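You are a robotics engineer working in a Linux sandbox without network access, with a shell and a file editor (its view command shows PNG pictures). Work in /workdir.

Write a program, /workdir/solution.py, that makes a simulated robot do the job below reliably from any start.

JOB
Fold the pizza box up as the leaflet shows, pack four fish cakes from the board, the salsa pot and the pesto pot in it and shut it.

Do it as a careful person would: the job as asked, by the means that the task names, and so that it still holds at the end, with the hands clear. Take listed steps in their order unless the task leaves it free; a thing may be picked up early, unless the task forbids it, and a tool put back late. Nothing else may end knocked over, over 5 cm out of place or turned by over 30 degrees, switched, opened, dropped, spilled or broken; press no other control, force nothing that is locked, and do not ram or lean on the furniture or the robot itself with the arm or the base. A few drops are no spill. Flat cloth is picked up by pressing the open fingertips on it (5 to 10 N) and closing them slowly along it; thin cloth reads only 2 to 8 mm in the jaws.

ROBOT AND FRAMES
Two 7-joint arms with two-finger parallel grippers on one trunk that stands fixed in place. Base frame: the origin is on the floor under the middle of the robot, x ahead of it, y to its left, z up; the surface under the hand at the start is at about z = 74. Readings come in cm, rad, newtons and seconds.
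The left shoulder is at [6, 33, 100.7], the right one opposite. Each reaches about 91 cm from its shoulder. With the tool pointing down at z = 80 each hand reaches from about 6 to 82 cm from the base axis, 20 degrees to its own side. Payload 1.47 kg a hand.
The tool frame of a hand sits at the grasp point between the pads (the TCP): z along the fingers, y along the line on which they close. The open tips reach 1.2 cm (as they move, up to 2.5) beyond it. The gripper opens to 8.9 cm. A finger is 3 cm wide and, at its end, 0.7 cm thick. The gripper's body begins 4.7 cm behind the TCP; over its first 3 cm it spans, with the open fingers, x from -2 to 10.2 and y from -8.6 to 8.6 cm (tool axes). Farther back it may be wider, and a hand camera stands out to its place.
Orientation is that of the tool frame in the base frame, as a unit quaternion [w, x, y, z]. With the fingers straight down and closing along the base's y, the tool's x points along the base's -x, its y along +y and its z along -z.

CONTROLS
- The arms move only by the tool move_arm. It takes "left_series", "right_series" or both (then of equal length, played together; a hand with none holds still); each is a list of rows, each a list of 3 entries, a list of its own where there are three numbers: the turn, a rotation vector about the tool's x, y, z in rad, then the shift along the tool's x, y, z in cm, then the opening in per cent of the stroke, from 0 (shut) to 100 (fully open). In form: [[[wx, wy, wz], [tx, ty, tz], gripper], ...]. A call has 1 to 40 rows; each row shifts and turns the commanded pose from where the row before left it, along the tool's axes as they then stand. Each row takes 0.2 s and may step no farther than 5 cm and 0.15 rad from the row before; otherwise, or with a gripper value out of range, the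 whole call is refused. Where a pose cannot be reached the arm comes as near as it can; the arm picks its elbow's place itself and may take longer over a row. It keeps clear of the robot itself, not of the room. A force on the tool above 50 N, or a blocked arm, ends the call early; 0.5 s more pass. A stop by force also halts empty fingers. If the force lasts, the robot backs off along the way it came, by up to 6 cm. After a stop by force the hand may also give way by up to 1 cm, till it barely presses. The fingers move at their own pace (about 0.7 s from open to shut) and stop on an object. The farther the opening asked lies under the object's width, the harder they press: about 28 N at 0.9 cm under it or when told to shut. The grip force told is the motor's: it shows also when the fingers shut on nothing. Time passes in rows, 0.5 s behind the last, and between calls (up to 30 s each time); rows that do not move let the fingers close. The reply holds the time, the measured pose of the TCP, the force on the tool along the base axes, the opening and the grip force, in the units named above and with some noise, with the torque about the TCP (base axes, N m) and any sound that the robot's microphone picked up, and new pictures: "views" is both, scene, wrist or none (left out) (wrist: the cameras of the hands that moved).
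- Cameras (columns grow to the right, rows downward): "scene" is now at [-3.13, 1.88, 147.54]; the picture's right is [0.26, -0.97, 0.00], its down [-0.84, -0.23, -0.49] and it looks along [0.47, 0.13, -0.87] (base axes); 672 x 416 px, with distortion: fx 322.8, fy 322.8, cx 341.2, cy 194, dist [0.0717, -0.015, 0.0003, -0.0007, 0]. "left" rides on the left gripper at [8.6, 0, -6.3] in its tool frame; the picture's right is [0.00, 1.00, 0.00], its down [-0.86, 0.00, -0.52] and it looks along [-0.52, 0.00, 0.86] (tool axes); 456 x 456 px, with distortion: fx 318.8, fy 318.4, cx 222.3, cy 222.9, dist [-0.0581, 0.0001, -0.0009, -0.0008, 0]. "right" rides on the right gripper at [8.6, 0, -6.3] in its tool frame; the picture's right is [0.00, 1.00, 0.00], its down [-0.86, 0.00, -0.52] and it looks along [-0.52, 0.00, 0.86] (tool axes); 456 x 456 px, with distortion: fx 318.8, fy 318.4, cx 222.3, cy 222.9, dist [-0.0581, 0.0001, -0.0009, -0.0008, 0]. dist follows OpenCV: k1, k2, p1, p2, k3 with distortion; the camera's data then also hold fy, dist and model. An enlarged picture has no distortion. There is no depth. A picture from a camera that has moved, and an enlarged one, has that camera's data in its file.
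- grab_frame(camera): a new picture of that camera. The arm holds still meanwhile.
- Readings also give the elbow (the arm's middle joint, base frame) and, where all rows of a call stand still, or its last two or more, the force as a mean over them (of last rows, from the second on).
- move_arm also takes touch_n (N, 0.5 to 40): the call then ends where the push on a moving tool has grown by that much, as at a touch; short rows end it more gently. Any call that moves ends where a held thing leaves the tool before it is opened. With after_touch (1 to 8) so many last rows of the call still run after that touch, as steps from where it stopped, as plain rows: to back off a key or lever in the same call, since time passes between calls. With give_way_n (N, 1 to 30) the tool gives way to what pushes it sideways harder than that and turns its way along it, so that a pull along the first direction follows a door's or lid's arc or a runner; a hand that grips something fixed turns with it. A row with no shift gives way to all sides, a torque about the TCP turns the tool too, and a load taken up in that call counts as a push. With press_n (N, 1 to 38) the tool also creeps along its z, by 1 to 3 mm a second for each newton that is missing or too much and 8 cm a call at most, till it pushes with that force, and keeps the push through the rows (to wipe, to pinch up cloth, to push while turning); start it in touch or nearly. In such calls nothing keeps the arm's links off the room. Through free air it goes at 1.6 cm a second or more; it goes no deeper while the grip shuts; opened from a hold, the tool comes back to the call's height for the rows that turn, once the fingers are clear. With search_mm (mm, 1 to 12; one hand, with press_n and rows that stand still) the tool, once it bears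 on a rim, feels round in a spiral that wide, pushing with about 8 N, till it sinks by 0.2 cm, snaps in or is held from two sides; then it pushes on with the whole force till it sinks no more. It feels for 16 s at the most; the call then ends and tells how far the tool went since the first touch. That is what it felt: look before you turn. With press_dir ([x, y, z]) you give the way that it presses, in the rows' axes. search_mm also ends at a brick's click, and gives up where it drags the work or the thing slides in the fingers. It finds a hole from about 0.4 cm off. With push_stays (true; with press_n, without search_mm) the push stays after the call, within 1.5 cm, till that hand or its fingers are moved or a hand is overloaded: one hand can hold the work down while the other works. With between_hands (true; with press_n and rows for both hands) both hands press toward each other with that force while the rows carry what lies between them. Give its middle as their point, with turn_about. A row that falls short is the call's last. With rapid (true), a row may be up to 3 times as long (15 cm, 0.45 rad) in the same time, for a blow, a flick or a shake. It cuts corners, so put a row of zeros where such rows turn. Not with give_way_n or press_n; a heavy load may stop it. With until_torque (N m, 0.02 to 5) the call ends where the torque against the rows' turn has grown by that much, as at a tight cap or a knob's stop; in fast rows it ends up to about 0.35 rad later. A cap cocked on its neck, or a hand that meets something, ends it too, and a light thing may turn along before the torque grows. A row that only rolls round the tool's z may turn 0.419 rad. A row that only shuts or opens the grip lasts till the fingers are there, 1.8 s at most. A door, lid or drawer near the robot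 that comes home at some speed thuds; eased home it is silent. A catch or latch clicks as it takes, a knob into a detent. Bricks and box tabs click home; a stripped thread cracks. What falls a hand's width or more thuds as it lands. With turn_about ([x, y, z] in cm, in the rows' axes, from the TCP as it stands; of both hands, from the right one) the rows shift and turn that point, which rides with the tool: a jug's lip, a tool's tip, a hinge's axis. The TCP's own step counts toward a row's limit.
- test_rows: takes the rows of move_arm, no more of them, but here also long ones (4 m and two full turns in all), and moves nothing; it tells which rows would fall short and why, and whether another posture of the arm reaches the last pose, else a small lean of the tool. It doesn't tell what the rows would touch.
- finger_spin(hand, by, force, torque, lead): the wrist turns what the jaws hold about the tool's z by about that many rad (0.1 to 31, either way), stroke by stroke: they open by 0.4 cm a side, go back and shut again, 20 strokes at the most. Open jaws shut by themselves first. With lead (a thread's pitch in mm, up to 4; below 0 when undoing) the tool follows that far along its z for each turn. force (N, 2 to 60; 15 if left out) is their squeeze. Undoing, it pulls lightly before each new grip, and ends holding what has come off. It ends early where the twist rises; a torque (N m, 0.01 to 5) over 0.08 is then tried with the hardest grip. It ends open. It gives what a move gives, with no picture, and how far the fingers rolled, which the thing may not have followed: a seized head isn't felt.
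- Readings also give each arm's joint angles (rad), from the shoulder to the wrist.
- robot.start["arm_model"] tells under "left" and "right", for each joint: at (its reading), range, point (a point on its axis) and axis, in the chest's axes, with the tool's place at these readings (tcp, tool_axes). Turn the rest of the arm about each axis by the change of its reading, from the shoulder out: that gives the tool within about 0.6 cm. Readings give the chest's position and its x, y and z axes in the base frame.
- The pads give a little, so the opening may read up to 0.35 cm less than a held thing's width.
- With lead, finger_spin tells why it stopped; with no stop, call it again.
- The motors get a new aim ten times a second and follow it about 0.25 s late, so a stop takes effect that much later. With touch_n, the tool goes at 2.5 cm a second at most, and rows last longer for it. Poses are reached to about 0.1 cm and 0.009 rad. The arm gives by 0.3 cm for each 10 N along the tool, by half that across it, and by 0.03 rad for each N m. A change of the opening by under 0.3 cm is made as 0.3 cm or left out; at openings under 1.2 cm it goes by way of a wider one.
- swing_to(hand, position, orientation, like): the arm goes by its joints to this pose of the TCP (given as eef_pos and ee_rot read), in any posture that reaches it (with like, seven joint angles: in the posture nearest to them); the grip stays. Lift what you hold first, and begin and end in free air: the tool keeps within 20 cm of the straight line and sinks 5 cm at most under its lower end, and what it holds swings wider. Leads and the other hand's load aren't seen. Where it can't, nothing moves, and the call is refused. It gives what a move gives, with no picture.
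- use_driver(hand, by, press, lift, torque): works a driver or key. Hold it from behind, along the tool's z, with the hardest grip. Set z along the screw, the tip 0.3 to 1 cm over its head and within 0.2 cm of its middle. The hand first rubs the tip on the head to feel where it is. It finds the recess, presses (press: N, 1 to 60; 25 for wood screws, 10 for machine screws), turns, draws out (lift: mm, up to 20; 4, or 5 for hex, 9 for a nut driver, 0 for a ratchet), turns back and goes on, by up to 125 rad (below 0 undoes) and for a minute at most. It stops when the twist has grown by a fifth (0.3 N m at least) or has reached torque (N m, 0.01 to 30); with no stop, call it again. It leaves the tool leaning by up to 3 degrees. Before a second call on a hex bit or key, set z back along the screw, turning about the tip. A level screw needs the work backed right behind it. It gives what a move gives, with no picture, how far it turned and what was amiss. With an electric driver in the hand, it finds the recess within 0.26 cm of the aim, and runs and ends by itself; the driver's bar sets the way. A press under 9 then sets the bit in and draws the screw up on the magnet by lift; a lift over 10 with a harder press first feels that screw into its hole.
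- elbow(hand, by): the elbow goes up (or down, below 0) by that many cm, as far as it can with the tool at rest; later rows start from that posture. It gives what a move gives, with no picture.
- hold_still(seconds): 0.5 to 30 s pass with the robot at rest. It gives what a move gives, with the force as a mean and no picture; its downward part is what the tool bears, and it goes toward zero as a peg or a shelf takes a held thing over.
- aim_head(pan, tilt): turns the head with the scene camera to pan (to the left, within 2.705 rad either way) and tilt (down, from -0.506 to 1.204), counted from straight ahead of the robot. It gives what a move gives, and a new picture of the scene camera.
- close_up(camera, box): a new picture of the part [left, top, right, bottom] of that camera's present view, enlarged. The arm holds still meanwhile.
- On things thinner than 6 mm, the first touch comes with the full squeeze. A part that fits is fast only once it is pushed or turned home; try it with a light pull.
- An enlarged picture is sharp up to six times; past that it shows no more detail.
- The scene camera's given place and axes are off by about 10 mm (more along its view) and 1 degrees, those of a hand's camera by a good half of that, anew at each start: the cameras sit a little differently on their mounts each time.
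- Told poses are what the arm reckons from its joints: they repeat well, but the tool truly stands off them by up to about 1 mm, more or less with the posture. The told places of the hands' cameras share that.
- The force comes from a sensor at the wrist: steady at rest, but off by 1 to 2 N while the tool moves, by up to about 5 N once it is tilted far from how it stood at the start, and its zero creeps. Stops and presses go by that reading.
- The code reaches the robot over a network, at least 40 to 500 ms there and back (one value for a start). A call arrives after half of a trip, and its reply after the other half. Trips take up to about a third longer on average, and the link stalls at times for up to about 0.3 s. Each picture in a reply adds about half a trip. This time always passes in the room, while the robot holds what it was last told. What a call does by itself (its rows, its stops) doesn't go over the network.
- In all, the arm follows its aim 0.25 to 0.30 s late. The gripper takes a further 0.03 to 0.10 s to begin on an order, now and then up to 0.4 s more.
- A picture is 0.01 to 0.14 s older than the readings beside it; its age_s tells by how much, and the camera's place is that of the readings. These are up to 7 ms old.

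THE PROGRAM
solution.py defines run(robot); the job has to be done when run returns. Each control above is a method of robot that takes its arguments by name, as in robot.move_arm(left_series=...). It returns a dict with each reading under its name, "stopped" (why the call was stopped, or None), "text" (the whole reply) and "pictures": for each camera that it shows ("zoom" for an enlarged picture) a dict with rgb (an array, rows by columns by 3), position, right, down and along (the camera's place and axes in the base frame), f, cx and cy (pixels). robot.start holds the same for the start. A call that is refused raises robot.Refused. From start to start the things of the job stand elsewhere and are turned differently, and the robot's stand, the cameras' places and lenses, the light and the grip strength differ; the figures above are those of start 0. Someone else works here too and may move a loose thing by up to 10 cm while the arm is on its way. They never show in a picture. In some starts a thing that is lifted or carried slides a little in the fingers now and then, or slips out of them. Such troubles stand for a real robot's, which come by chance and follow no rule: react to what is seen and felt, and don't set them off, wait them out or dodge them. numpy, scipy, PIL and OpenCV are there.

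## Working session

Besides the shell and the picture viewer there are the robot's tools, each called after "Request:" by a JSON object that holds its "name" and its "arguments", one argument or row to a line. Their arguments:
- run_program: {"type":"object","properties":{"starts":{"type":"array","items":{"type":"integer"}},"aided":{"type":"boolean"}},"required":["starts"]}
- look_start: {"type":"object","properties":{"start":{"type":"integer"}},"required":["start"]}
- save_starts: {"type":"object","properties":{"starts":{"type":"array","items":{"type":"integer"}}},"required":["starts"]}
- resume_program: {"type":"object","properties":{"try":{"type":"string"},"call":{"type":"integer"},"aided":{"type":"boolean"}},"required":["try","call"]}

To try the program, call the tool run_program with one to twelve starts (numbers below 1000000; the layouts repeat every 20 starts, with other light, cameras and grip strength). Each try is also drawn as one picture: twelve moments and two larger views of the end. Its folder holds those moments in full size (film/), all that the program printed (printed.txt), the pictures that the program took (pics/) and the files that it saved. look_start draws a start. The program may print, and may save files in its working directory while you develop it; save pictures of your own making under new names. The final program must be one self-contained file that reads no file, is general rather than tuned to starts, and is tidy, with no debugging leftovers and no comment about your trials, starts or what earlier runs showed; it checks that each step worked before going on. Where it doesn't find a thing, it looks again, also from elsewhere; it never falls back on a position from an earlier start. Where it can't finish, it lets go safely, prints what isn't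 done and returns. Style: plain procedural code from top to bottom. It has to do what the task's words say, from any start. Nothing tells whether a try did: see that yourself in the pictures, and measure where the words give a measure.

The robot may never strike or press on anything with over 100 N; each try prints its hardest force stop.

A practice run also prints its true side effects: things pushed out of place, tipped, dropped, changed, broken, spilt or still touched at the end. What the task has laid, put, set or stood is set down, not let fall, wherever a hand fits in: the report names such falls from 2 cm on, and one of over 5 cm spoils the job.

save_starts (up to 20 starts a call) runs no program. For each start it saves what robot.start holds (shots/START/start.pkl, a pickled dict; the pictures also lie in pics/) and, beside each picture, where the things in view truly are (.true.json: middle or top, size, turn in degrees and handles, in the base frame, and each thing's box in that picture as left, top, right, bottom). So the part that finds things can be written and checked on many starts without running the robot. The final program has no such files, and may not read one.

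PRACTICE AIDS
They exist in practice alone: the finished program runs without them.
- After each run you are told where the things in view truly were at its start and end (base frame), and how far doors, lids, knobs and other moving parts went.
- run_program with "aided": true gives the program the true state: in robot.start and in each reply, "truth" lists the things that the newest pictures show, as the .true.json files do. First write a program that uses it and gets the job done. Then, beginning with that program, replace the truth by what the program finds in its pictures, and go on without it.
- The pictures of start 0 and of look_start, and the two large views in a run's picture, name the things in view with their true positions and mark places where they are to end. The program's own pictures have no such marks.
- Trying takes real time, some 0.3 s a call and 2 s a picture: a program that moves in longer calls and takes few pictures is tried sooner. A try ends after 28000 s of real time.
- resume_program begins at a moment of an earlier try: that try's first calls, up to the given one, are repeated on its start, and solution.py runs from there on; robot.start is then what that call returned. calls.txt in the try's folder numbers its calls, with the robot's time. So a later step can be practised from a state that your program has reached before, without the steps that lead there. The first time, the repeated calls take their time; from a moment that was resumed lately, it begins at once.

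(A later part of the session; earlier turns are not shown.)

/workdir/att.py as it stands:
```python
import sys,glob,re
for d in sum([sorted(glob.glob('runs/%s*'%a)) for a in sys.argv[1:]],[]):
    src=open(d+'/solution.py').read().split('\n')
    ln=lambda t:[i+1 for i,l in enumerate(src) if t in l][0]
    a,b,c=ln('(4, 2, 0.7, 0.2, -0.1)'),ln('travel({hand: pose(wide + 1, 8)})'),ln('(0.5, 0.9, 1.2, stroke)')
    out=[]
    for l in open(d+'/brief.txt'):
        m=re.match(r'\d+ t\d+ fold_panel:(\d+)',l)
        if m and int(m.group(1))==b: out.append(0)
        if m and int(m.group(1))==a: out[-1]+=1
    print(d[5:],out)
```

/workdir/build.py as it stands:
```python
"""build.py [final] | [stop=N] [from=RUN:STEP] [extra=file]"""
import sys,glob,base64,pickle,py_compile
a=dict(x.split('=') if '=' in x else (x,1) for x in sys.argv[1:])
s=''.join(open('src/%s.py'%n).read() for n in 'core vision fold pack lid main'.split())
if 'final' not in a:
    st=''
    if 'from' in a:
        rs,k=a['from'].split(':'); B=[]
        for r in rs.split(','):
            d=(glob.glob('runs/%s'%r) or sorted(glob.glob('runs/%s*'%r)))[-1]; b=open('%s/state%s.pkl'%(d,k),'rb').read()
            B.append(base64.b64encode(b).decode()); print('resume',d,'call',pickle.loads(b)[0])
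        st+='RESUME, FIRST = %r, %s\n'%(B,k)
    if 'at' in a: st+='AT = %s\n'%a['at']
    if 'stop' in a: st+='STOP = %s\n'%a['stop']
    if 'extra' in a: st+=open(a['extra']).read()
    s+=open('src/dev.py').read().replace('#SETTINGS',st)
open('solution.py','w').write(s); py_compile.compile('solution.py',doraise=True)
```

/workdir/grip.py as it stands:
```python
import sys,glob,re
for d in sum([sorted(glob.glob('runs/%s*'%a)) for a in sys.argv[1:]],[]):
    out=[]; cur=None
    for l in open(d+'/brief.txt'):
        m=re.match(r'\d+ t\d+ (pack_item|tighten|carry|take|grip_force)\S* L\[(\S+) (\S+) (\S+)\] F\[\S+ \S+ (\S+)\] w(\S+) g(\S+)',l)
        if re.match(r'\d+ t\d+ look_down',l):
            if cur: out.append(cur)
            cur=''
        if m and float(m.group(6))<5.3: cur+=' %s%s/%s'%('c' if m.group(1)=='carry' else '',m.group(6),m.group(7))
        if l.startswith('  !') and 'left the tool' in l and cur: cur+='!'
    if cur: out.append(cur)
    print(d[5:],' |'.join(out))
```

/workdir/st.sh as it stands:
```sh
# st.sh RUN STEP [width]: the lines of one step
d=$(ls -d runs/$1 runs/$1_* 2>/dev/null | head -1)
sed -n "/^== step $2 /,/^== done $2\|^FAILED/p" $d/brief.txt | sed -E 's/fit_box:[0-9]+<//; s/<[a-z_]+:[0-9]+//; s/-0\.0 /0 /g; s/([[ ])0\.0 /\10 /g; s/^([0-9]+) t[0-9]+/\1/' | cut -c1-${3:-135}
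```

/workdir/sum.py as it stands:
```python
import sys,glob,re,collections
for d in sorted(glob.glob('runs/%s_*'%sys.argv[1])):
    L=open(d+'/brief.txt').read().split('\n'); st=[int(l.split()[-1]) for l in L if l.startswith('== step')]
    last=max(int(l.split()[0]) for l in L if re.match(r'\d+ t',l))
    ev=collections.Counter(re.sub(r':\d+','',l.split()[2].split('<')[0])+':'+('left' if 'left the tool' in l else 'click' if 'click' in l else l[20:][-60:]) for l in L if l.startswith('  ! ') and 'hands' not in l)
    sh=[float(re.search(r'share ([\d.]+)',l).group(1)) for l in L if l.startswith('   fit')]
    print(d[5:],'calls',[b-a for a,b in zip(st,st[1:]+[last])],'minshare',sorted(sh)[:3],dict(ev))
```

Request:
{"name": "resume_program", "arguments": {
  "try": "091_start32",
  "call": 248,
  "aided": true
}}

```text
start 32: the program ran to its end; ended at 721 s after 171 calls; force stops 0; side effects: none; picture: runs/099_start32/film.png
truly, at the start (base frame, cm): pizza box middle [47.1, -17.2, 74.1], turned -166.0 degrees; fish cake middle [52.2, 13.6, 76.2], turned -177.0 degrees; pizza box inside top [47.1, -17.4, 74.3], turned -166.0 degrees; fish cake middle [64.2, 13.4, 76.2], turned -127.0 degrees; fish cake middle [58.0, 7.5, 76.2], turned 133.0 degrees; fish cake middle [58.5, 19.5, 76.2], turned -77.0 degrees; salsa pot middle [70.8, 19.6, 76.5], turned -47.0 degrees; pesto pot middle [65.0, 25.7, 76.5], turned -27.0 degrees; pizza box front wall middle [44.2, -5.5, 74.1], turned to -0.0 degrees (shut 90.0, open 0.0); pizza box wall top middle [43.6, -2.8, 74.1], turned to -0.0 degrees (shut 90.0, open 0.0); pizza box right side middle [35.3, -20.0, 74.1], turned to 0.0 degrees (shut 90.0, open 0.0); pizza box inner wall middle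 [43.0, -0.2, 74.1], turned to 0.0 degrees (shut 90.0, open 0.0); pizza box right front ear middle [32.5, -8.1, 74.1], turned to -0.0 degrees (shut 90.0, open 0.0); pizza box left side middle [58.8, -14.4, 74.1], turned to 0.0 degrees (shut 90.0, open 0.0); pizza box left front ear middle [55.9, -2.5, 74.1], turned to -0.0 degrees (shut 90.0, open 0.0); pizza box back wall middle [49.9, -28.9, 74.1], turned to -0.0 degrees (shut 90.0, open 0.0)
truly, at the end (base frame, cm): pizza box middle [43.0, -7.5, 74.1], turned 180.0 degrees; fish cake middle [46.8, -13.2, 75.3], turned 140.0 degrees; pizza box inside top [43.0, -7.6, 74.3], turned 180.0 degrees; fish cake middle [39.3, -13.1, 75.3], turned 169.0 degrees; fish cake middle [46.7, -8.0, 75.3], turned -129.0 degrees; fish cake middle [39.4, -7.8, 75.3], turned -78.0 degrees; salsa pot middle [46.8, -2.3, 75.6], turned -46.0 degrees; pesto pot middle [39.4, -2.5, 75.6], turned -27.0 degrees; pizza box lid flap middle [42.9, -35.5, 89.9], turned to 58.8 degrees (shut 90.0, open 0.0); pizza box left lid wing middle [52.2, -27.5, 84.2], turned to 89.9 degrees (shut 90.0, open 0.0); pizza box lid middle [43.0, -28.3, 82.5], turned to -0.7 degrees (shut 90.0, open 0.0); pizza box right lid wing middle [34.0, -27.5, 84.2], turned to 95.9 degrees (shut 90.0, open 0.0); pizza box left back ear middle [50.0, -17.0, 76.6], turned to 85.6 degrees (shut 90.0, open 0.0); pizza box back wall middle [43.0, -19.0, 75.6], turned to 37.1 degrees (shut 90.0, open 0.0); pizza box right back ear middle [36.1, -16.7, 76.5], turned to 91.9 degrees (shut 90.0, open 0.0); board middle [61.5, 16.6, 74.6], turned -47.0 degrees
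truly, parts that move: pizza box front wall turns from 90 (shut) to 0 (open) degrees: -0 at the start, -0 to 89.5 on the way, 89.5 at the end; pizza box wall top turns from 90 (shut) to 0 (open) degrees: -0 at the start, -0 to 81.2 on the way, 81.2 at the end; pizza box right side turns from 90 (shut) to 0 (open) degrees: 0 at the start, 0 to 90.6 on the way, 90.6 at the end; pizza box inner wall turns from 90 (shut) to 0 (open) degrees: 0 at the start, 0 to 97.9 on the way, 97.8 at the end; pizza box right front ear turns from 90 (shut) to 0 (open) degrees: -0 at the start, -0 to -0 on the way, -0 at the end; pizza box left side turns from 90 (shut) to 0 (open) degrees: 0 at the start, 0 to 88.8 on the way, 88.8 at the end; pizza box left front ear turns from 90 (shut) to 0 (open) degrees: -0 at the start, -0 to 89.6 on the way, 89.6 at the end; pizza box back wall turns from 90 (shut) to 0 (open) degrees: -0 at the start, -0 to 37.6 on the way, 37.1 at the end
t721 419 bw=37 fw=90 iw=98 lbe=86 lf=59 lfe=90 llw=90 ls=89 rbe=92 rfe=90 rlw=96 rs=91 wt=81
```

```bash
cd /workdir && python3 build.py
```

```text
(no output)
```

Request:
{"name": "run_program", "arguments": {
  "starts": [38,39,20,22,24,26,28],
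  "aided": true
}}

```text
start 38: the program ran to its end; ended at 647 s after 349 calls; force stops 0; side effects: none; picture: runs/100_start38/film.png
truly, at the start (base frame, cm): pizza box middle [37.5, -16.4, 74.1], turned -165.0 degrees; fish cake middle [52.0, 33.7, 76.2], turned -23.0 degrees; pizza box inside top [37.5, -16.6, 74.3], turned -165.0 degrees; fish cake middle [59.8, 30.5, 76.2], turned 27.0 degrees; fish cake middle [56.5, 22.5, 76.2], turned 127.0 degrees; fish cake middle [48.7, 25.8, 76.2], turned 77.0 degrees; salsa pot middle [45.3, 17.5, 76.5], turned 157.0 degrees; pesto pot middle [53.0, 14.2, 76.5], turned 177.0 degrees; board middle [52.5, 24.0, 74.6], turned 157.0 degrees; pizza box front wall middle [34.4, -4.7, 74.1], turned to -0.0 degrees (shut 90.0, open 0.0); pizza box wall top middle [33.7, -2.1, 74.1], turned to -0.0 degrees (shut 90.0, open 0.0); pizza box inner wall middle [33.1, 0.5, 74.1], turned to 0.0 degrees (shut 90.0, open 0.0); pizza box left front ear middle [46.1, -1.5, 74.1], turned to -0.0 degrees (shut 90.0, open 0.0); pizza box left side middle [49.2, -13.3, 74.1], turned to 0.0 degrees (shut 90.0, open 0.0); pizza box right front ear middle [22.7, -7.6, 74.1], turned to -0.0 degrees (shut 90.0, open 0.0); pizza box right side middle [25.8, -19.5, 74.1], turned to 0.0 degrees (shut 90.0, open 0.0)
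truly, at the end (base frame, cm): pizza box middle [43.1, -4.3, 74.1], turned 180.0 degrees; fish cake middle [39.3, 0.9, 75.3], turned -24.0 degrees; pizza box wall top middle [43.1, 5.1, 79.0], turned to 81.9 degrees (shut 90.0, open 0.0); pizza box front wall middle [43.1, 5.4, 76.6], turned to 89.5 degrees (shut 90.0, open 0.0); pizza box inner wall middle [43.1, 4.7, 76.7], turned to 97.2 degrees (shut 90.0, open 0.0); pizza box lid flap middle [43.1, 4.2, 76.9], turned to 86.9 degrees (shut 90.0, open 0.0); pizza box back wall middle [43.1, -14.1, 76.6], turned to 87.4 degrees (shut 90.0, open 0.0); board middle [52.5, 24.0, 74.6], turned 157.0 degrees; pizza box left back ear middle [50.0, -13.7, 76.6], turned to 89.4 degrees (shut 90.0, open 0.0); pizza box lid middle [43.1, -5.0, 78.9], turned to 92.8 degrees (shut 90.0, open 0.0); pizza box right lid wing middle [34.1, -4.7, 77.0], turned to 95.7 degrees (shut 90.0, open 0.0); pizza box left lid wing middle [52.3, -4.7, 77.0], turned to 90.1 degrees (shut 90.0, open 0.0); pizza box right side middle [33.5, -4.3, 76.6], turned to 91.5 degrees (shut 90.0, open 0.0); pizza box left side middle [52.8, -4.3, 76.6], turned to 89.5 degrees (shut 90.0, open 0.0); box leaflet middle [81.4, -17.1, 87.3], turned -73.0 degrees
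truly, parts that move: pizza box front wall turns from 90 (shut) to 0 (open) degrees: -0 at the start, -0 to 90.5 on the way, 89.5 at the end; pizza box wall top turns from 90 (shut) to 0 (open) degrees: -0 at the start, -0 to 98 on the way, 81.9 at the end; pizza box inner wall turns from 90 (shut) to 0 (open) degrees: 0 at the start, -3 to 109 on the way, 97.2 at the end; pizza box left front ear turns from 90 (shut) to 0 (open) degrees: -0 at the start, -30.8 to 152 on the way, 89.6 at the end; pizza box left side turns from 90 (shut) to 0 (open) degrees: 0 at the start, 0 to 147.5 on the way, 89.5 at the end; pizza box right front ear turns from 90 (shut) to 0 (open) degrees: -0 at the start, -27.3 to 151.4 on the way, 89.6 at the end; pizza box right side turns from 90 (shut) to 0 (open) degrees: 0 at the start, 0 to 145.9 on the way, 91.5 at the end; pizza box right lid wing turns from 90 (shut) to 0 (open) degrees: 0 at the start, 0 to 162.9 on the way, 95.7 at the end
The box is folded, packed and shut.
t646 349 bw=87 fw=90 iw=97 l=93 lbe=89 lf=87 lfe=90 llw=90 ls=90 rbe=90 rfe=90 rlw=96 rs=92 wt=82

start 39: the program ran to its end; ended at 763 s after 374 calls; force stops 0; side effects: none; picture: runs/100_start39/film.png
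truly, at the start (base frame, cm): pizza box middle [38.3, -14.1, 74.1], turned -176.0 degrees; fish cake middle [43.6, 30.9, 76.2], turned -111.0 degrees; pizza box inside top [38.3, -14.2, 74.3], turned -176.0 degrees; fish cake middle [36.4, 21.2, 76.2], turned 99.0 degrees; fish cake middle [35.1, 29.5, 76.2], turned 149.0 degrees; fish cake middle [44.9, 22.6, 76.2], turned -161.0 degrees; salsa pot middle [53.8, 23.9, 76.5], turned -81.0 degrees; pesto pot middle [52.5, 32.2, 76.5], turned -61.0 degrees; pizza box left front ear middle [49.5, -1.0, 74.1], turned to -0.0 degrees (shut 90.0, open 0.0); board middle [44.4, 26.7, 74.6], turned -81.0 degrees; pizza box front wall middle [37.4, -2.0, 74.1], turned to -0.0 degrees (shut 90.0, open 0.0); pizza box wall top middle [37.3, 0.7, 74.1], turned to -0.0 degrees (shut 90.0, open 0.0); pizza box inner wall middle [37.1, 3.4, 74.1], turned to 0.0 degrees (shut 90.0, open 0.0); pizza box left side middle [50.3, -13.3, 74.1], turned to 0.0 degrees (shut 90.0, open 0.0); pizza box right front ear middle [25.4, -2.7, 74.1], turned to -0.0 degrees (shut 90.0, open 0.0); pizza box right side middle [26.2, -14.9, 74.1], turned to 0.0 degrees (shut 90.0, open 0.0)
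truly, at the end (base frame, cm): pizza box middle [43.0, -3.8, 74.1], turned 180.0 degrees; pesto pot middle [39.4, 1.2, 75.6], turned -56.0 degrees; pizza box wall top middle [43.0, 5.5, 79.0], turned to 81.4 degrees (shut 90.0, open 0.0); pizza box front wall middle [43.0, 5.8, 76.6], turned to 89.5 degrees (shut 90.0, open 0.0); pizza box inner wall middle [43.0, 5.1, 76.7], turned to 97.7 degrees (shut 90.0, open 0.0); pizza box lid flap middle [43.0, 4.7, 76.9], turned to 86.7 degrees (shut 90.0, open 0.0); board middle [44.4, 26.7, 74.6], turned -81.0 degrees; pizza box back wall middle [42.9, -13.6, 76.6], turned to 87.4 degrees (shut 90.0, open 0.0); pizza box left back ear middle [49.9, -13.2, 76.6], turned to 89.4 degrees (shut 90.0, open 0.0); pizza box lid middle [43.0, -4.6, 78.9], turned to 92.9 degrees (shut 90.0, open 0.0); box leaflet middle [68.9, -26.4, 87.3], turned -94.0 degrees; pizza box right lid wing middle [33.9, -4.2, 77.0], turned to 94.8 degrees (shut 90.0, open 0.0); pizza box left lid wing middle [52.2, -4.3, 77.0], turned to 90.0 degrees (shut 90.0, open 0.0); pizza box left side middle [52.6, -3.9, 76.6], turned to 89.6 degrees (shut 90.0, open 0.0); pizza box right side middle [33.4, -3.8, 76.6], turned to 91.5 degrees (shut 90.0, open 0.0)
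truly, parts that move: pizza box left front ear turns from 90 (shut) to 0 (open) degrees: -0 at the start, -29.6 to 152.5 on the way, 89.6 at the end; pizza box front wall turns from 90 (shut) to 0 (open) degrees: -0 at the start, -0 to 90.5 on the way, 89.5 at the end; pizza box wall top turns from 90 (shut) to 0 (open) degrees: -0 at the start, -0 to 97.5 on the way, 81.4 at the end; pizza box inner wall turns from 90 (shut) to 0 (open) degrees: 0 at the start, -1.8 to 109.4 on the way, 97.7 at the end; pizza box left side turns from 90 (shut) to 0 (open) degrees: 0 at the start, 0 to 147.2 on the way, 89.6 at the end; pizza box right front ear turns from 90 (shut) to 0 (open) degrees: -0 at the start, -24.1 to 151.9 on the way, 89.6 at the end; pizza box right side turns from 90 (shut) to 0 (open) degrees: 0 at the start, 0 to 144.8 on the way, 91.5 at the end; pizza box lid flap turns from 90 (shut) to 0 (open) degrees: 0 at the start, 0 to 103.7 on the way, 86.7 at the end
The box is folded, packed and shut.
t763 374 bw=87 fw=90 iw=98 l=93 lbe=89 lf=87 lfe=90 llw=90 ls=90 rbe=90 rfe=90 rlw=96 rs=92 wt=81

start 20: the program ran to its end; ended at 796 s after 367 calls; force stops 0; side effects: none; picture: runs/100_start20/film.png
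truly, at the start (base frame, cm): pizza box middle [36.3, -8.8, 74.1], turned -178.0 degrees; fish cake middle [44.7, 29.6, 76.2], turned 169.0 degrees; pizza box inside top [36.3, -9.0, 74.3], turned -178.0 degrees; fish cake middle [34.0, 35.1, 76.2], turned 19.0 degrees; fish cake middle [36.8, 26.9, 76.2], turned 119.0 degrees; fish cake middle [41.9, 37.8, 76.2], turned 69.0 degrees; salsa pot middle [39.7, 18.4, 76.5], turned -161.0 degrees; pesto pot middle [47.6, 21.1, 76.5], turned -141.0 degrees; pizza box left side middle [48.3, -8.4, 74.1], turned to 0.0 degrees (shut 90.0, open 0.0); pizza box left front ear middle [47.8, 3.9, 74.1], turned to -0.0 degrees (shut 90.0, open 0.0); pizza box front wall middle [35.8, 3.2, 74.1], turned to -0.0 degrees (shut 90.0, open 0.0); pizza box wall top middle [35.7, 6.0, 74.1], turned to -0.0 degrees (shut 90.0, open 0.0); pizza box left back ear middle [48.8, -20.4, 74.1], turned to 0.0 degrees (shut 90.0, open 0.0); pizza box inner wall middle [35.6, 8.7, 74.1], turned to 0.0 degrees (shut 90.0, open 0.0); pizza box back wall middle [36.8, -20.9, 74.1], turned to -0.0 degrees (shut 90.0, open 0.0); pizza box right side middle [24.2, -9.3, 74.1], turned to 0.0 degrees (shut 90.0, open 0.0)
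truly, at the end (base frame, cm): pizza box middle [42.9, -4.0, 74.1], turned -180.0 degrees; fish cake middle [39.4, 1.1, 75.3], turned 68.0 degrees; pizza box wall top middle [42.9, 5.4, 79.0], turned to 82.1 degrees (shut 90.0, open 0.0); pizza box front wall middle [42.9, 5.7, 76.6], turned to 89.5 degrees (shut 90.0, open 0.0); pizza box inner wall middle [42.9, 5.0, 76.7], turned to 96.9 degrees (shut 90.0, open 0.0); pizza box lid flap middle [42.9, 4.6, 76.9], turned to 86.7 degrees (shut 90.0, open 0.0); pizza box back wall middle [42.9, -13.7, 76.6], turned to 87.4 degrees (shut 90.0, open 0.0); board middle [40.8, 28.1, 74.6], turned -161.0 degrees; pizza box left back ear middle [49.9, -13.3, 76.6], turned to 89.4 degrees (shut 90.0, open 0.0); pizza box lid middle [42.9, -4.7, 78.9], turned to 92.9 degrees (shut 90.0, open 0.0); pizza box left lid wing middle [52.1, -4.3, 77.0], turned to 90.1 degrees (shut 90.0, open 0.0); pizza box right lid wing middle [33.9, -4.4, 77.0], turned to 95.8 degrees (shut 90.0, open 0.0); pizza box left side middle [52.6, -3.9, 76.6], turned to 89.3 degrees (shut 90.0, open 0.0); pizza box right side middle [33.3, -4.0, 76.6], turned to 91.5 degrees (shut 90.0, open 0.0); box leaflet middle [75.6, -16.7, 87.3], turned -79.0 degrees
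truly, parts that move: pizza box left side turns from 90 (shut) to 0 (open) degrees: 0 at the start, 0 to 146.5 on the way, 89.3 at the end; pizza box left front ear turns from 90 (shut) to 0 (open) degrees: -0 at the start, -27.9 to 153.4 on the way, 89.6 at the end; pizza box front wall turns from 90 (shut) to 0 (open) degrees: -0 at the start, -0 to 90.8 on the way, 89.5 at the end; pizza box wall top turns from 90 (shut) to 0 (open) degrees: -0 at the start, -0 to 98.5 on the way, 82.1 at the end; pizza box left back ear turns from 90 (shut) to 0 (open) degrees: 0 at the start, -27.9 to 151.9 on the way, 89.4 at the end; pizza box inner wall turns from 90 (shut) to 0 (open) degrees: 0 at the start, -2.7 to 109.1 on the way, 96.9 at the end; pizza box back wall turns from 90 (shut) to 0 (open) degrees: -0 at the start, -0.1 to 90.5 on the way, 87.4 at the end; pizza box right side turns from 90 (shut) to 0 (open) degrees: 0 at the start, 0 to 145.7 on the way, 91.5 at the end
The box is folded, packed and shut.
t795 367 bw=87 fw=90 iw=97 l=93 lbe=89 lf=87 lfe=90 llw=90 ls=89 rbe=90 rfe=90 rlw=97 rs=92 wt=82

start 22: the program ran to its end; ended at 735 s after 356 calls; force stops 0; side effects: none; picture: runs/100_start22/film.png
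truly, at the start (base frame, cm): pizza box middle [55.9, -12.5, 74.1], turned 175.0 degrees; fish cake middle [54.3, 30.0, 76.2], turned -49.0 degrees; pizza box inside top [55.8, -12.7, 74.3], turned 175.0 degrees; fish cake middle [58.6, 22.7, 76.2], turned -149.0 degrees; fish cake middle [51.4, 18.4, 76.2], turned -99.0 degrees; fish cake middle [47.0, 25.8, 76.2], turned 1.0 degrees; salsa pot middle [49.7, 37.8, 76.5], turned 31.0 degrees; pesto pot middle [42.4, 33.5, 76.5], turned 51.0 degrees; pizza box right side middle [43.8, -11.4, 74.1], turned to 0.0 degrees (shut 90.0, open 0.0); pizza box right front ear middle [45.0, 0.8, 74.1], turned to -0.0 degrees (shut 90.0, open 0.0); pizza box front wall middle [57.0, -0.5, 74.1], turned to -0.0 degrees (shut 90.0, open 0.0); pizza box wall top middle [57.2, 2.2, 74.1], turned to -0.0 degrees (shut 90.0, open 0.0); pizza box inner wall middle [57.5, 4.9, 74.1], turned to 0.0 degrees (shut 90.0, open 0.0); pizza box right back ear middle [42.8, -23.4, 74.1], turned to 0.0 degrees (shut 90.0, open 0.0); board middle [50.5, 28.1, 74.6], turned 31.0 degrees; pizza box back wall middle [54.7, -24.5, 74.1], turned to -0.0 degrees (shut 90.0, open 0.0)
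truly, at the end (base frame, cm): pizza box middle [45.2, -3.8, 74.1], turned 180.0 degrees; salsa pot middle [41.5, 1.3, 75.6], turned 29.0 degrees; pizza box wall top middle [45.3, 5.5, 79.0], turned to 81.4 degrees (shut 90.0, open 0.0); pizza box front wall middle [45.3, 5.9, 76.6], turned to 89.5 degrees (shut 90.0, open 0.0); pizza box inner wall middle [45.3, 5.1, 76.7], turned to 97.6 degrees (shut 90.0, open 0.0); pizza box lid flap middle [45.3, 4.7, 76.9], turned to 86.9 degrees (shut 90.0, open 0.0); pizza box back wall middle [45.2, -13.6, 76.6], turned to 87.4 degrees (shut 90.0, open 0.0); pizza box left front ear middle [52.0, 5.5, 76.6], turned to 89.6 degrees (shut 90.0, open 0.0); board middle [50.5, 28.1, 74.6], turned 31.0 degrees; pizza box left back ear middle [52.2, -13.2, 76.6], turned to 89.4 degrees (shut 90.0, open 0.0); pizza box lid middle [45.2, -4.5, 78.9], turned to 92.7 degrees (shut 90.0, open 0.0); pizza box right lid wing middle [36.2, -4.2, 77.1], turned to 95.7 degrees (shut 90.0, open 0.0); pizza box left lid wing middle [54.4, -4.2, 77.0], turned to 90.2 degrees (shut 90.0, open 0.0); pizza box left side middle [54.9, -3.9, 76.6], turned to 89.5 degrees (shut 90.0, open 0.0); pizza box right side middle [35.6, -3.8, 76.6], turned to 90.2 degrees (shut 90.0, open 0.0); box leaflet middle [88.3, -22.0, 87.3], turned -88.0 degrees
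truly, parts that move: pizza box right side turns from 90 (shut) to 0 (open) degrees: 0 at the start, 0 to 145.4 on the way, 90.2 at the end; pizza box right front ear turns from 90 (shut) to 0 (open) degrees: -0 at the start, -25.9 to 151.6 on the way, 89.6 at the end; pizza box front wall turns from 90 (shut) to 0 (open) degrees: -0 at the start, -0 to 90.5 on the way, 89.5 at the end; pizza box wall top turns from 90 (shut) to 0 (open) degrees: -0 at the start, -0.6 to 97.5 on the way, 81.4 at the end; pizza box inner wall turns from 90 (shut) to 0 (open) degrees: 0 at the start, -1.4 to 109.3 on the way, 97.6 at the end; pizza box right back ear turns from 90 (shut) to 0 (open) degrees: 0 at the start, -25.9 to 158.2 on the way, 89.4 at the end; pizza box back wall turns from 90 (shut) to 0 (open) degrees: -0 at the start, -0.2 to 90.5 on the way, 87.4 at the end; pizza box lid flap turns from 90 (shut) to 0 (open) degrees: 0 at the start, 0 to 103.9 on the way, 86.9 at the end
The box is folded, packed and shut.
t734 356 bw=87 fw=90 iw=98 l=93 lbe=89 lf=87 lfe=90 llw=90 ls=90 rbe=89 rfe=90 rlw=97 rs=90 wt=81

start 24: the program ran to its end; ended at 771 s after 379 calls; force stops 0; side effects: none; picture: runs/100_start24/film.png
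truly, at the start (base frame, cm): pizza box middle [50.4, -31.0, 74.1], turned -177.0 degrees; fish cake middle [55.0, 1.9, 76.2], turned -167.0 degrees; pizza box inside top [50.4, -31.2, 74.3], turned -177.0 degrees; fish cake middle [61.7, -3.2, 76.2], turned 143.0 degrees; fish cake middle [60.2, 8.7, 76.2], turned -67.0 degrees; fish cake middle [66.9, 3.6, 76.2], turned -117.0 degrees; salsa pot middle [72.4, 10.8, 76.5], turned -37.0 degrees; pesto pot middle [65.7, 15.8, 76.5], turned -17.0 degrees; pizza box right side middle [38.3, -31.7, 74.1], turned to 0.0 degrees (shut 90.0, open 0.0); pizza box front wall middle [49.7, -18.9, 74.1], turned to -0.0 degrees (shut 90.0, open 0.0); pizza box back wall middle [51.0, -43.1, 74.1], turned to -0.0 degrees (shut 90.0, open 0.0); pizza box right front ear middle [37.7, -19.4, 74.1], turned to -0.0 degrees (shut 90.0, open 0.0); pizza box wall top middle [49.6, -16.2, 74.1], turned to -0.0 degrees (shut 90.0, open 0.0); pizza box right back ear middle [39.0, -43.7, 74.1], turned to 0.0 degrees (shut 90.0, open 0.0); pizza box left side middle [62.4, -30.3, 74.1], turned to 0.0 degrees (shut 90.0, open 0.0); pizza box inner wall middle [49.4, -13.5, 74.1], turned to 0.0 degrees (shut 90.0, open 0.0)
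truly, at the end (base frame, cm): pizza box middle [50.7, -20.7, 74.1], turned 179.0 degrees; pesto pot middle [47.1, -15.8, 75.6], turned -18.0 degrees; pizza box wall top middle [50.8, -11.3, 79.0], turned to 81.8 degrees (shut 90.0, open 0.0); pizza box front wall middle [50.8, -11.0, 76.6], turned to 89.5 degrees (shut 90.0, open 0.0); pizza box inner wall middle [50.8, -11.7, 76.7], turned to 97.2 degrees (shut 90.0, open 0.0); pizza box lid flap middle [50.8, -12.2, 76.9], turned to 86.9 degrees (shut 90.0, open 0.0); pizza box back wall middle [50.5, -30.5, 76.6], turned to 87.4 degrees (shut 90.0, open 0.0); pizza box left front ear middle [57.6, -11.5, 76.6], turned to 89.6 degrees (shut 90.0, open 0.0); pizza box right front ear middle [44.2, -11.2, 76.5], turned to 89.6 degrees (shut 90.0, open 0.0); pizza box left back ear middle [57.5, -30.2, 76.6], turned to 89.4 degrees (shut 90.0, open 0.0); board middle [63.7, 6.3, 74.6], turned -37.0 degrees; pizza box lid middle [50.7, -21.4, 78.9], turned to 92.7 degrees (shut 90.0, open 0.0); pizza box right lid wing middle [41.6, -20.9, 77.1], turned to 94.1 degrees (shut 90.0, open 0.0); pizza box left lid wing middle [59.8, -21.3, 77.0], turned to 90.4 degrees (shut 90.0, open 0.0); pizza box right side middle [41.1, -20.5, 76.6], turned to 91.5 degrees (shut 90.0, open 0.0); pizza box left side middle [60.3, -20.9, 76.6], turned to 89.3 degrees (shut 90.0, open 0.0)
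truly, parts that move: pizza box right side turns from 90 (shut) to 0 (open) degrees: 0 at the start, 0 to 144.1 on the way, 91.5 at the end; pizza box front wall turns from 90 (shut) to 0 (open) degrees: -0 at the start, -0.1 to 90.8 on the way, 89.5 at the end; pizza box back wall turns from 90 (shut) to 0 (open) degrees: -0 at the start, -0.2 to 90.5 on the way, 87.4 at the end; pizza box right front ear turns from 90 (shut) to 0 (open) degrees: -0 at the start, -22 to 152 on the way, 89.6 at the end; pizza box wall top turns from 90 (shut) to 0 (open) degrees: -0 at the start, -0 to 98.2 on the way, 81.8 at the end; pizza box right back ear turns from 90 (shut) to 0 (open) degrees: 0 at the start, -21.9 to 157.4 on the way, 89.5 at the end; pizza box left side turns from 90 (shut) to 0 (open) degrees: 0 at the start, 0 to 146.8 on the way, 89.3 at the end; pizza box inner wall turns from 90 (shut) to 0 (open) degrees: 0 at the start, -3.2 to 108.8 on the way, 97.2 at the end
  ! 223 bear:242<press_down:695 stopped in row 4 (left hand): the arm was blocked (hand on something outside); the commanded pose is now the measured one
The box is folded, packed and shut.
t771 379 bw=87 fw=90 iw=97 l=93 lbe=89 lf=87 lfe=90 llw=90 ls=89 rbe=90 rfe=90 rlw=95 rs=92 wt=82

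start 26: the program ran to its end; ended at 790 s after 378 calls; force stops 1, the hardest at 50 N; side effects: none; picture: runs/100_start26/film.png
truly, at the start (base frame, cm): pizza box middle [39.8, -21.0, 74.1], turned -176.0 degrees; fish cake middle [44.7, 11.0, 76.2], turned -121.0 degrees; pizza box inside top [39.8, -21.2, 74.3], turned -176.0 degrees; fish cake middle [53.0, 12.3, 76.2], turned -171.0 degrees; fish cake middle [51.6, 20.8, 76.2], turned -71.0 degrees; fish cake middle [43.3, 19.5, 76.2], turned -21.0 degrees; salsa pot middle [50.2, 29.7, 76.5], turned 9.0 degrees; pesto pot middle [41.9, 28.4, 76.5], turned 29.0 degrees; pizza box wall top middle [38.7, -6.3, 74.1], turned to -0.0 degrees (shut 90.0, open 0.0); pizza box front wall middle [38.9, -9.0, 74.1], turned to -0.0 degrees (shut 90.0, open 0.0); pizza box inner wall middle [38.5, -3.6, 74.1], turned to 0.0 degrees (shut 90.0, open 0.0); board middle [47.4, 20.4, 74.6], turned 9.0 degrees; pizza box right front ear middle [26.9, -9.7, 74.1], turned to -0.0 degrees (shut 90.0, open 0.0); pizza box left front ear middle [50.9, -8.0, 74.1], turned to -0.0 degrees (shut 90.0, open 0.0); pizza box right side middle [27.7, -21.9, 74.1], turned to 0.0 degrees (shut 90.0, open 0.0); pizza box left side middle [51.8, -20.2, 74.1], turned to 0.0 degrees (shut 90.0, open 0.0)
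truly, at the end (base frame, cm): pizza box middle [42.9, -9.8, 74.1], turned 180.0 degrees; salsa pot middle [39.8, -4.7, 75.6], turned 9.0 degrees; pizza box wall top middle [43.0, -0.4, 79.0], turned to 81.7 degrees (shut 90.0, open 0.0); pizza box front wall middle [43.0, -0.1, 76.6], turned to 89.5 degrees (shut 90.0, open 0.0); pizza box lid flap middle [43.0, -1.2, 77.3], turned to 87.6 degrees (shut 90.0, open 0.0); pizza box inner wall middle [43.0, -0.8, 76.7], turned to 97.4 degrees (shut 90.0, open 0.0); pizza box back wall middle [42.9, -19.5, 76.6], turned to 87.3 degrees (shut 90.0, open 0.0); board middle [47.4, 20.4, 74.6], turned 9.0 degrees; pizza box left back ear middle [49.8, -19.1, 76.6], turned to 89.4 degrees (shut 90.0, open 0.0); pizza box lid middle [42.9, -10.5, 79.1], turned to 91.8 degrees (shut 90.0, open 0.0); pizza box left lid wing middle [52.1, -10.2, 77.2], turned to 89.9 degrees (shut 90.0, open 0.0); pizza box left side middle [52.6, -9.8, 76.6], turned to 89.4 degrees (shut 90.0, open 0.0); pizza box right lid wing middle [33.9, -10.1, 77.2], turned to 94.4 degrees (shut 90.0, open 0.0); pizza box right side middle [33.3, -9.7, 76.6], turned to 91.2 degrees (shut 90.0, open 0.0); box leaflet middle [71.6, -39.1, 87.3], turned -108.0 degrees
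truly, parts that move: pizza box wall top turns from 90 (shut) to 0 (open) degrees: -0 at the start, -0 to 97.3 on the way, 81.7 at the end; pizza box front wall turns from 90 (shut) to 0 (open) degrees: -0 at the start, -0 to 90.6 on the way, 89.5 at the end; pizza box inner wall turns from 90 (shut) to 0 (open) degrees: 0 at the start, -1.6 to 108.9 on the way, 97.4 at the end; pizza box right front ear turns from 90 (shut) to 0 (open) degrees: -0 at the start, -24.4 to 153.5 on the way, 89.6 at the end; pizza box left front ear turns from 90 (shut) to 0 (open) degrees: -0 at the start, -29.2 to 151.3 on the way, 89.6 at the end; pizza box right side turns from 90 (shut) to 0 (open) degrees: 0 at the start, 0 to 144.9 on the way, 91.2 at the end; pizza box left side turns from 90 (shut) to 0 (open) degrees: 0 at the start, 0 to 147.1 on the way, 89.4 at the end; pizza box lid flap turns from 90 (shut) to 0 (open) degrees: 0 at the start, 0 to 105.2 on the way, 87.6 at the end
  ! 38 fold_panel:785<fold_sides:867 stopped in row 2 (left hand): the force on the tool passed its limit at 50 N (the readings are from after the stop); the commanded pose is now the mea
The box is folded, packed and shut.
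t790 378 bw=87 fw=90 iw=97 l=92 lbe=89 lf=88 lfe=90 llw=90 ls=90 rbe=89 rfe=90 rlw=95 rs=91 wt=82

start 28: the program ran to its end; ended at 830 s after 380 calls; force stops 0; side effects: none; picture: runs/100_start28/film.png
truly, at the start (base frame, cm): pizza box middle [42.4, -19.0, 74.1], turned -158.0 degrees; fish cake middle [60.5, 20.9, 76.2], turned -66.0 degrees; pizza box inside top [42.5, -19.2, 74.3], turned -158.0 degrees; fish cake middle [54.5, 10.5, 76.2], turned -116.0 degrees; fish cake middle [52.4, 18.8, 76.2], turned -16.0 degrees; fish cake middle [62.6, 12.6, 76.2], turned -166.0 degrees; salsa pot middle [58.3, 29.6, 76.5], turned 14.0 degrees; pesto pot middle [50.2, 27.6, 76.5], turned 34.0 degrees; board middle [56.4, 20.1, 74.6], turned 14.0 degrees; pizza box front wall middle [38.0, -7.8, 74.1], turned to -0.0 degrees (shut 90.0, open 0.0); pizza box left side middle [53.6, -14.5, 74.1], turned to 0.0 degrees (shut 90.0, open 0.0); pizza box wall top middle [37.0, -5.2, 74.1], turned to -0.0 degrees (shut 90.0, open 0.0); pizza box left front ear middle [49.1, -3.2, 74.1], turned to -0.0 degrees (shut 90.0, open 0.0); pizza box inner wall middle [36.0, -2.7, 74.1], turned to 0.0 degrees (shut 90.0, open 0.0); pizza box right side middle [31.2, -23.4, 74.1], turned to 0.0 degrees (shut 90.0, open 0.0); pizza box back wall middle [46.9, -30.2, 74.1], turned to -0.0 degrees (shut 90.0, open 0.0)
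truly, at the end (base frame, cm): pizza box middle [43.0, -8.0, 74.1], turned 179.0 degrees; salsa pot middle [39.4, -2.7, 75.6], turned 13.0 degrees; pizza box wall top middle [43.1, 1.4, 79.0], turned to 81.2 degrees (shut 90.0, open 0.0); pizza box front wall middle [43.1, 1.7, 76.6], turned to 89.5 degrees (shut 90.0, open 0.0); pizza box inner wall middle [43.1, 1.0, 76.7], turned to 97.8 degrees (shut 90.0, open 0.0); pizza box lid flap middle [43.1, 0.6, 76.9], turned to 86.8 degrees (shut 90.0, open 0.0); pizza box back wall middle [42.8, -17.7, 76.6], turned to 87.4 degrees (shut 90.0, open 0.0); pizza box left back ear middle [49.8, -17.4, 76.5], turned to 89.4 degrees (shut 90.0, open 0.0); board middle [56.4, 20.1, 74.6], turned 14.0 degrees; pizza box lid middle [42.9, -8.7, 78.9], turned to 92.9 degrees (shut 90.0, open 0.0); pizza box right lid wing middle [33.9, -8.2, 77.0], turned to 95.3 degrees (shut 90.0, open 0.0); pizza box left lid wing middle [52.1, -8.5, 77.0], turned to 90.0 degrees (shut 90.0, open 0.0); pizza box right side middle [33.4, -7.8, 76.6], turned to 91.5 degrees (shut 90.0, open 0.0); pizza box left side middle [52.6, -8.1, 76.6], turned to 90.0 degrees (shut 90.0, open 0.0)
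truly, parts that move: pizza box front wall turns from 90 (shut) to 0 (open) degrees: -0 at the start, -0 to 90.5 on the way, 89.5 at the end; pizza box left side turns from 90 (shut) to 0 (open) degrees: 0 at the start, 0 to 148.1 on the way, 90 at the end; pizza box wall top turns from 90 (shut) to 0 (open) degrees: -0 at the start, -0.3 to 97.7 on the way, 81.2 at the end; pizza box left front ear turns from 90 (shut) to 0 (open) degrees: -0 at the start, -33.5 to 151.2 on the way, 89.6 at the end; pizza box inner wall turns from 90 (shut) to 0 (open) degrees: 0 at the start, -1.3 to 109.3 on the way, 97.8 at the end; pizza box right side turns from 90 (shut) to 0 (open) degrees: 0 at the start, 0 to 146.3 on the way, 91.5 at the end; pizza box back wall turns from 90 (shut) to 0 (open) degrees: -0 at the start, -0 to 90.5 on the way, 87.4 at the end; pizza box right lid wing turns from 90 (shut) to 0 (open) degrees: 0 at the start, 0 to 161.4 on the way, 95.3 at the end
The box is folded, packed and shut.
t829 380 bw=87 fw=90 iw=98 l=93 lbe=89 lf=87 lfe=90 llw=90 ls=90 rbe=90 rfe=90 rlw=96 rs=92 wt=81
```

```bash
cd /workdir && python3 sum.py 100 | cut -c1-330; python3 att.py 100; python3 grip.py 100 | cut -c1-400; sh st.sh 100_start26 9 150 | tail -14;  sh st.sh 100_start26 1 150 | sed -n 5,24p
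```

```text
100_start20 calls [23, 53, 22, 32, 16, 25, 20, 68, 87, 20] minshare [0.96, 0.97, 0.97] {'roll_inner_wall:click': 1, 'take:left': 1, 'fold_lid_over:left': 1}
100_start22 calls [24, 48, 22, 25, 16, 28, 20, 66, 86, 20] minshare [0.94, 0.96, 0.96] {'roll_inner_wall:click': 1, 'fold_lid_over:left': 1}
100_start24 calls [24, 63, 22, 30, 16, 25, 20, 69, 89, 20] minshare [0.77, 0.88, 0.89] {'roll_inner_wall:click': 1, 'bear:mething outside); the commanded pose is now the measured one': 1, 'fold_lid_over:left': 1}
100_start26 calls [24, 66, 22, 26, 18, 25, 21, 67, 89, 19] minshare [0.79, 0.81, 0.84] {'fold_panel: are from after the stop); the commanded pose is now the mea': 1, 'roll_inner_wall:left': 1, 'roll_inner_wall:click': 1, 'take:left': 1}
100_start28 calls [33, 56, 22, 27, 16, 25, 21, 68, 91, 20] minshare [0.9, 0.9, 0.93] {'roll_inner_wall:click': 1, 'fold_lid_over:left': 1}
100_start38 calls [23, 49, 22, 17, 18, 25, 20, 65, 89, 20] minshare [0.94, 0.94, 0.95] {'roll_inner_wall:left': 1, 'roll_inner_wall:click': 1, 'fold_lid_over:left': 1}
100_start39 calls [23, 52, 22, 17, 18, 25, 20, 68, 108, 20] minshare [0.9, 0.9, 0.9] {'roll_inner_wall:left': 1, 'roll_inner_wall:click': 1, 'carry:left': 1, 'fold_lid_over:left': 1}
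100_start20 [2, 2, 4, 1, 2, 1]
100_start22 [2, 1, 2, 1, 2, 1]
100_start24 [2, 3, 3, 1, 2, 1]
100_start26 [3, 2, 2, 1, 2, 1]
100_start28 [2, 2, 2, 1, 2, 1]
100_start38 [2, 1, 1, 1, 2, 1]
100_start39 [2, 2, 1, 1, 2, 1]
100_start20  5.0/18.4 5.0/18.5 5.0/18.5 c5.0/18.7 | 5.0/16.1 5.0/16.9 5.0/16.6 c5.0/17.3 | 4.3/9.4! 4.2/4.2 4.2/3.9 4.2/4.0 c4.2/4.5 | 4.2/5.7 4.2/5.6 4.2/5.8 c4.2/5.8 | 4.3/5.3 4.3/5.3 4.3/5.4 c4.3/4.9 | 4.2/5.8 4.2/6.0 4.2/5.7 c4.2/5.9!
100_start22  4.2/5.2 4.2/5.3 4.2/5.9 c4.2/5.2 | 4.3/5.2 4.3/5.1 4.3/4.3 c4.3/4.8 | 4.3/5.3 4.3/5.0 4.3/5.5 c4.3/4.7 | 4.3/5.0 4.3/5.7 4.3/4.9 c4.3/5.4 | 5.0/18.0 5.0/18.1 5.0/18.8 c5.0/18.4 | 5.0/16.8 5.0/16.5 5.0/17.1 c5.0/16.4!
100_start24  4.2/4.2 4.2/4.3 4.2/4.5 c4.2/4.2 | 4.3/4.0 4.3/4.1 4.3/3.8 c4.3/3.4 | 4.2/5.1 4.2/4.6 4.2/4.7 c4.2/4.5 | 4.2/4.4 4.2/4.6 4.2/5.0 c4.2/4.8 | 5.0/17.3 5.0/17.3 5.0/17.8 c5.0/17.6 | 5.0/18.2 5.0/17.5 5.0/16.9 c5.0/17.9!
100_start26  4.2/5.4 4.2/5.7 4.2/5.4 c4.2/5.5 | 4.2/5.8! 4.1/3.9 4.1/3.1 4.1/2.9 c4.1/4.0 | 4.2/5.2 4.2/5.8 4.2/4.7 c4.2/4.9 | 4.0/7.1 4.0/7.1 4.0/7.3 c4.0/7.3 | 5.0/16.3 5.0/16.7 5.0/17.2 5.0/16.5 c5.0/17.1 | 5.0/27.2 5.0/27.3 5.0/26.9 c5.0/26.8
100_start28  4.2/3.3 4.2/5.0 4.2/5.0 4.2/4.4 c4.2/4.5 | 4.3/4.4 4.3/3.9 4.3/4.6 c4.3/4.6 | 4.2/5.5 4.2/4.9 4.2/5.5 c4.2/5.2 | 4.2/4.5 4.2/4.5 4.2/4.9 c4.2/5.4 | 5.0/3.4 5.0/4.0 5.0/3.3 c5.0/3.3 | 5.0/4.3 5.0/3.6 5.0/3.8 c5.0/3.4 c5.0/3.7!
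100_start38  5.0/3.1 5.0/2.7 5.0/3.1 c5.0/2.9 | 5.0/2.2 5.0/2.3 5.0/2.2 5.0/19.4 5.0/19.1 5.0/19.2 c5.0/19.1 | 4.3/5.1 4.3/5.1 4.3/5.6 c4.3/5.4 | 4.3/4.4 4.3/4.6 4.3/4.4 c4.3/4.6 | 4.2/5.5 4.2/5.3 4.2/4.9 c4.2/4.9 | 4.3/5.6 4.3/4.9 4.3/5.3 c4.3/4.9!
100_start39  4.2/4.1 4.2/4.6 4.2/4.8 c4.2/4.3 | 4.2/4.4 4.2/4.7 4.2/4.5 c4.2/4.9 | 4.9/27.4 4.9/27.1 4.9/27.7 c4.9/27.0 | 4.2/4.7 4.2/4.3 4.2/4.6 c4.2/4.7 | 4.2/4.7 4.2/4.8 4.2/5.2 c4.2/4.6 | 5.0/27.5 5.0/27.1 5.0/27.4 c4.8/0.2! 4.8/0.1 4.8/0.0 | 5.0/17.0 5.0/17.0 5.0/17.6 c5.0/16.8!
366 fold_lid_over:1250 R[0 -6.3 5.7] F[-0.4 -0.1 2.0] w8.3 g1.0 
367 fold_lid_over:1252 L[0.5 10.7 12.5] F[0.2 0.4 0.1] w0.0 g22.4 
368 fold_lid_over:1253 L[0.5 7.7 9.8] F[0.3 5.1 0.8] w0.0 g22.2 bw=85 l=72 lf=100 rbe=90
369 fold_lid_over:1254 L[0.5 8.2 6.2] F[0 5.3 1.0] w0.0 g22.6 l=82 lf=103
370 fold_lid_over:1255 R[0.1 -6.0 5.2] F[-1.3 -4.9 4.3] w8.4 g2.5 bw=86 lf=105
371 fold_lid_over:1256 L[0.5 10.0 6.8] F[0.3 0.7 0.0] w0.0 g23.1 lf=91
372 fold_lid_over:1257 L[0.5 6.0 7.8] F[1.2 -0.7 1.6] w0.0 g22.4 l=84
373 fold_lid_over:1258 L[0.4 6.1 5.5] F[0.2 0.6 0.7] w0.0 g22.9 l=92 lf=88
374 fold_lid_over:1259 L[0.4 6.1 5.5] F[0 0.4 0.3] w0.0 g23.1 R[0 -5.9 5.1] F[-0.5 0.3 0.7] w8.3 g0.2 
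375 fold_lid_over:1260 R[0 -9.8 13.0] F[-0.3 0.3 0.6] w8.3 g0.1 
376 fold_lid_over:1261 L[0.4 6.2 7.3] F[0.4 0.5 0.0] w0.0 g22.7 
377 fold_lid_over:1262 L[0.5 20.0 18.3] F[0.2 0.4 -0.2] w0.0 g22.7 R[-0.1 -21.8 18.9] F[-0.3 0.5 0.5] w8.3 g0.1 
   fit 378 shut_lid:1270 [43.0 -9.2 -0.4] share 0.87/127 box[-0.13 -0.56 0.38] bw=83(31/33) l=96(7/7)
== done 9 t790 [42.9 -10.0 -0.1] box[-0.04 0.17 0.13] bw=87 fw=90 iw=97 l=92 lbe=89 lf=88 lfe=90 llw=90 ls=90 rbe=89 rfe=90 rlw=95 rs=91 wt=82
28 bear:242 L[-4.0 1.4 0.7] F[-2.4 5.5 21.7] w0.0 g22.3 
29 bear:242 L[-4.0 1.4 0.7] F[0.2 -0.3 25.7] w0.0 g22.5 
30 bear:242 L[-4.0 1.4 0.7] F[-1.4 4.4 33.9] w0.0 g21.6 
31 bear:242 L[-4.0 1.4 0.7] F[1.0 -2.3 28.8] w0.0 g21.9 
   fit 32 look:572 [38.5 -19.1 1.0] share 1.00/131 box[-0.08 -0.19 -0.03] 
33 fold_panel:771 R[11.9 -1.6 8.3] F[0.2 0.1 0.2] w7.2 g0.1 
34 fold_panel:775 R[12.0 -1.7 0.3] F[-0.1 -1.2 3.0] w7.2 g0.9 
35 fold_panel:777 R[10.6 -1.6 0.3] F[8.9 -0.2 -0.2] w7.4 g4.3 
36 bear:242 L[-4.1 1.6 0.7] F[-1.7 2.0 32.9] w0.0 g22.2 R[10.5 -1.6 0.4] F[10.5 -0.3 0.3] w7.4 g4.8 
37 bear:242 L[-4.2 1.6 0.7] F[-2.0 1.9 32.8] w0.0 g22.0 R[10.4 -1.7 0.4] F[13.8 -0.7 0.6] w7.4 g6.9 ls=2
38 fold_panel:785 R[10.2 -1.7 0.3] F[-0.1 -0.3 0.1] w7.2 g0.0 
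  ! 38 fold_panel:785 stopped in row 2 (left hand): the force on the tool passed its limit at 50 N (the readings are from after the stop); the command
39 fold_panel:785 L[-4.2 1.5 0.7] F[-3.3 1.6 35.0] w0.0 g22.0 
40 fold_panel:785 R[8.6 -1.5 3.4] F[0.1 -0.2 0.2] w7.2 g0.0 
41 fold_panel:788 R[11.5 -1.5 1.8] F[0 -0.1 0.2] w7.2 g0.0 
42 fold_panel:775 R[11.5 -1.5 0.3] F[-0.1 -0.4 1.4] w7.2 g0.8 
43 bear:242 R[11.5 -1.5 0.2] F[-0.1 -0.8 3.1] w7.2 g0.8 
44 fold_panel:777 R[10.1 -1.5 0.3] F[8.6 0.3 -0.1] w7.4 g4.7 
45 bear:242 L[-4.2 1.5 0.7] F[-3.4 1.6 35.2] w0.0 g21.9 R[10.1 -1.5 0.4] F[12.6 0.2 -0.4] w7.4 g5.8 
46 bear:242 L[-4.2 1.5 0.7] F[-3.1 0.8 33.4] w0.0 g22.0 R[10.1 -1.5 0.4] F[14.2 -0.1 0.4] w7.4 g7.0 
```

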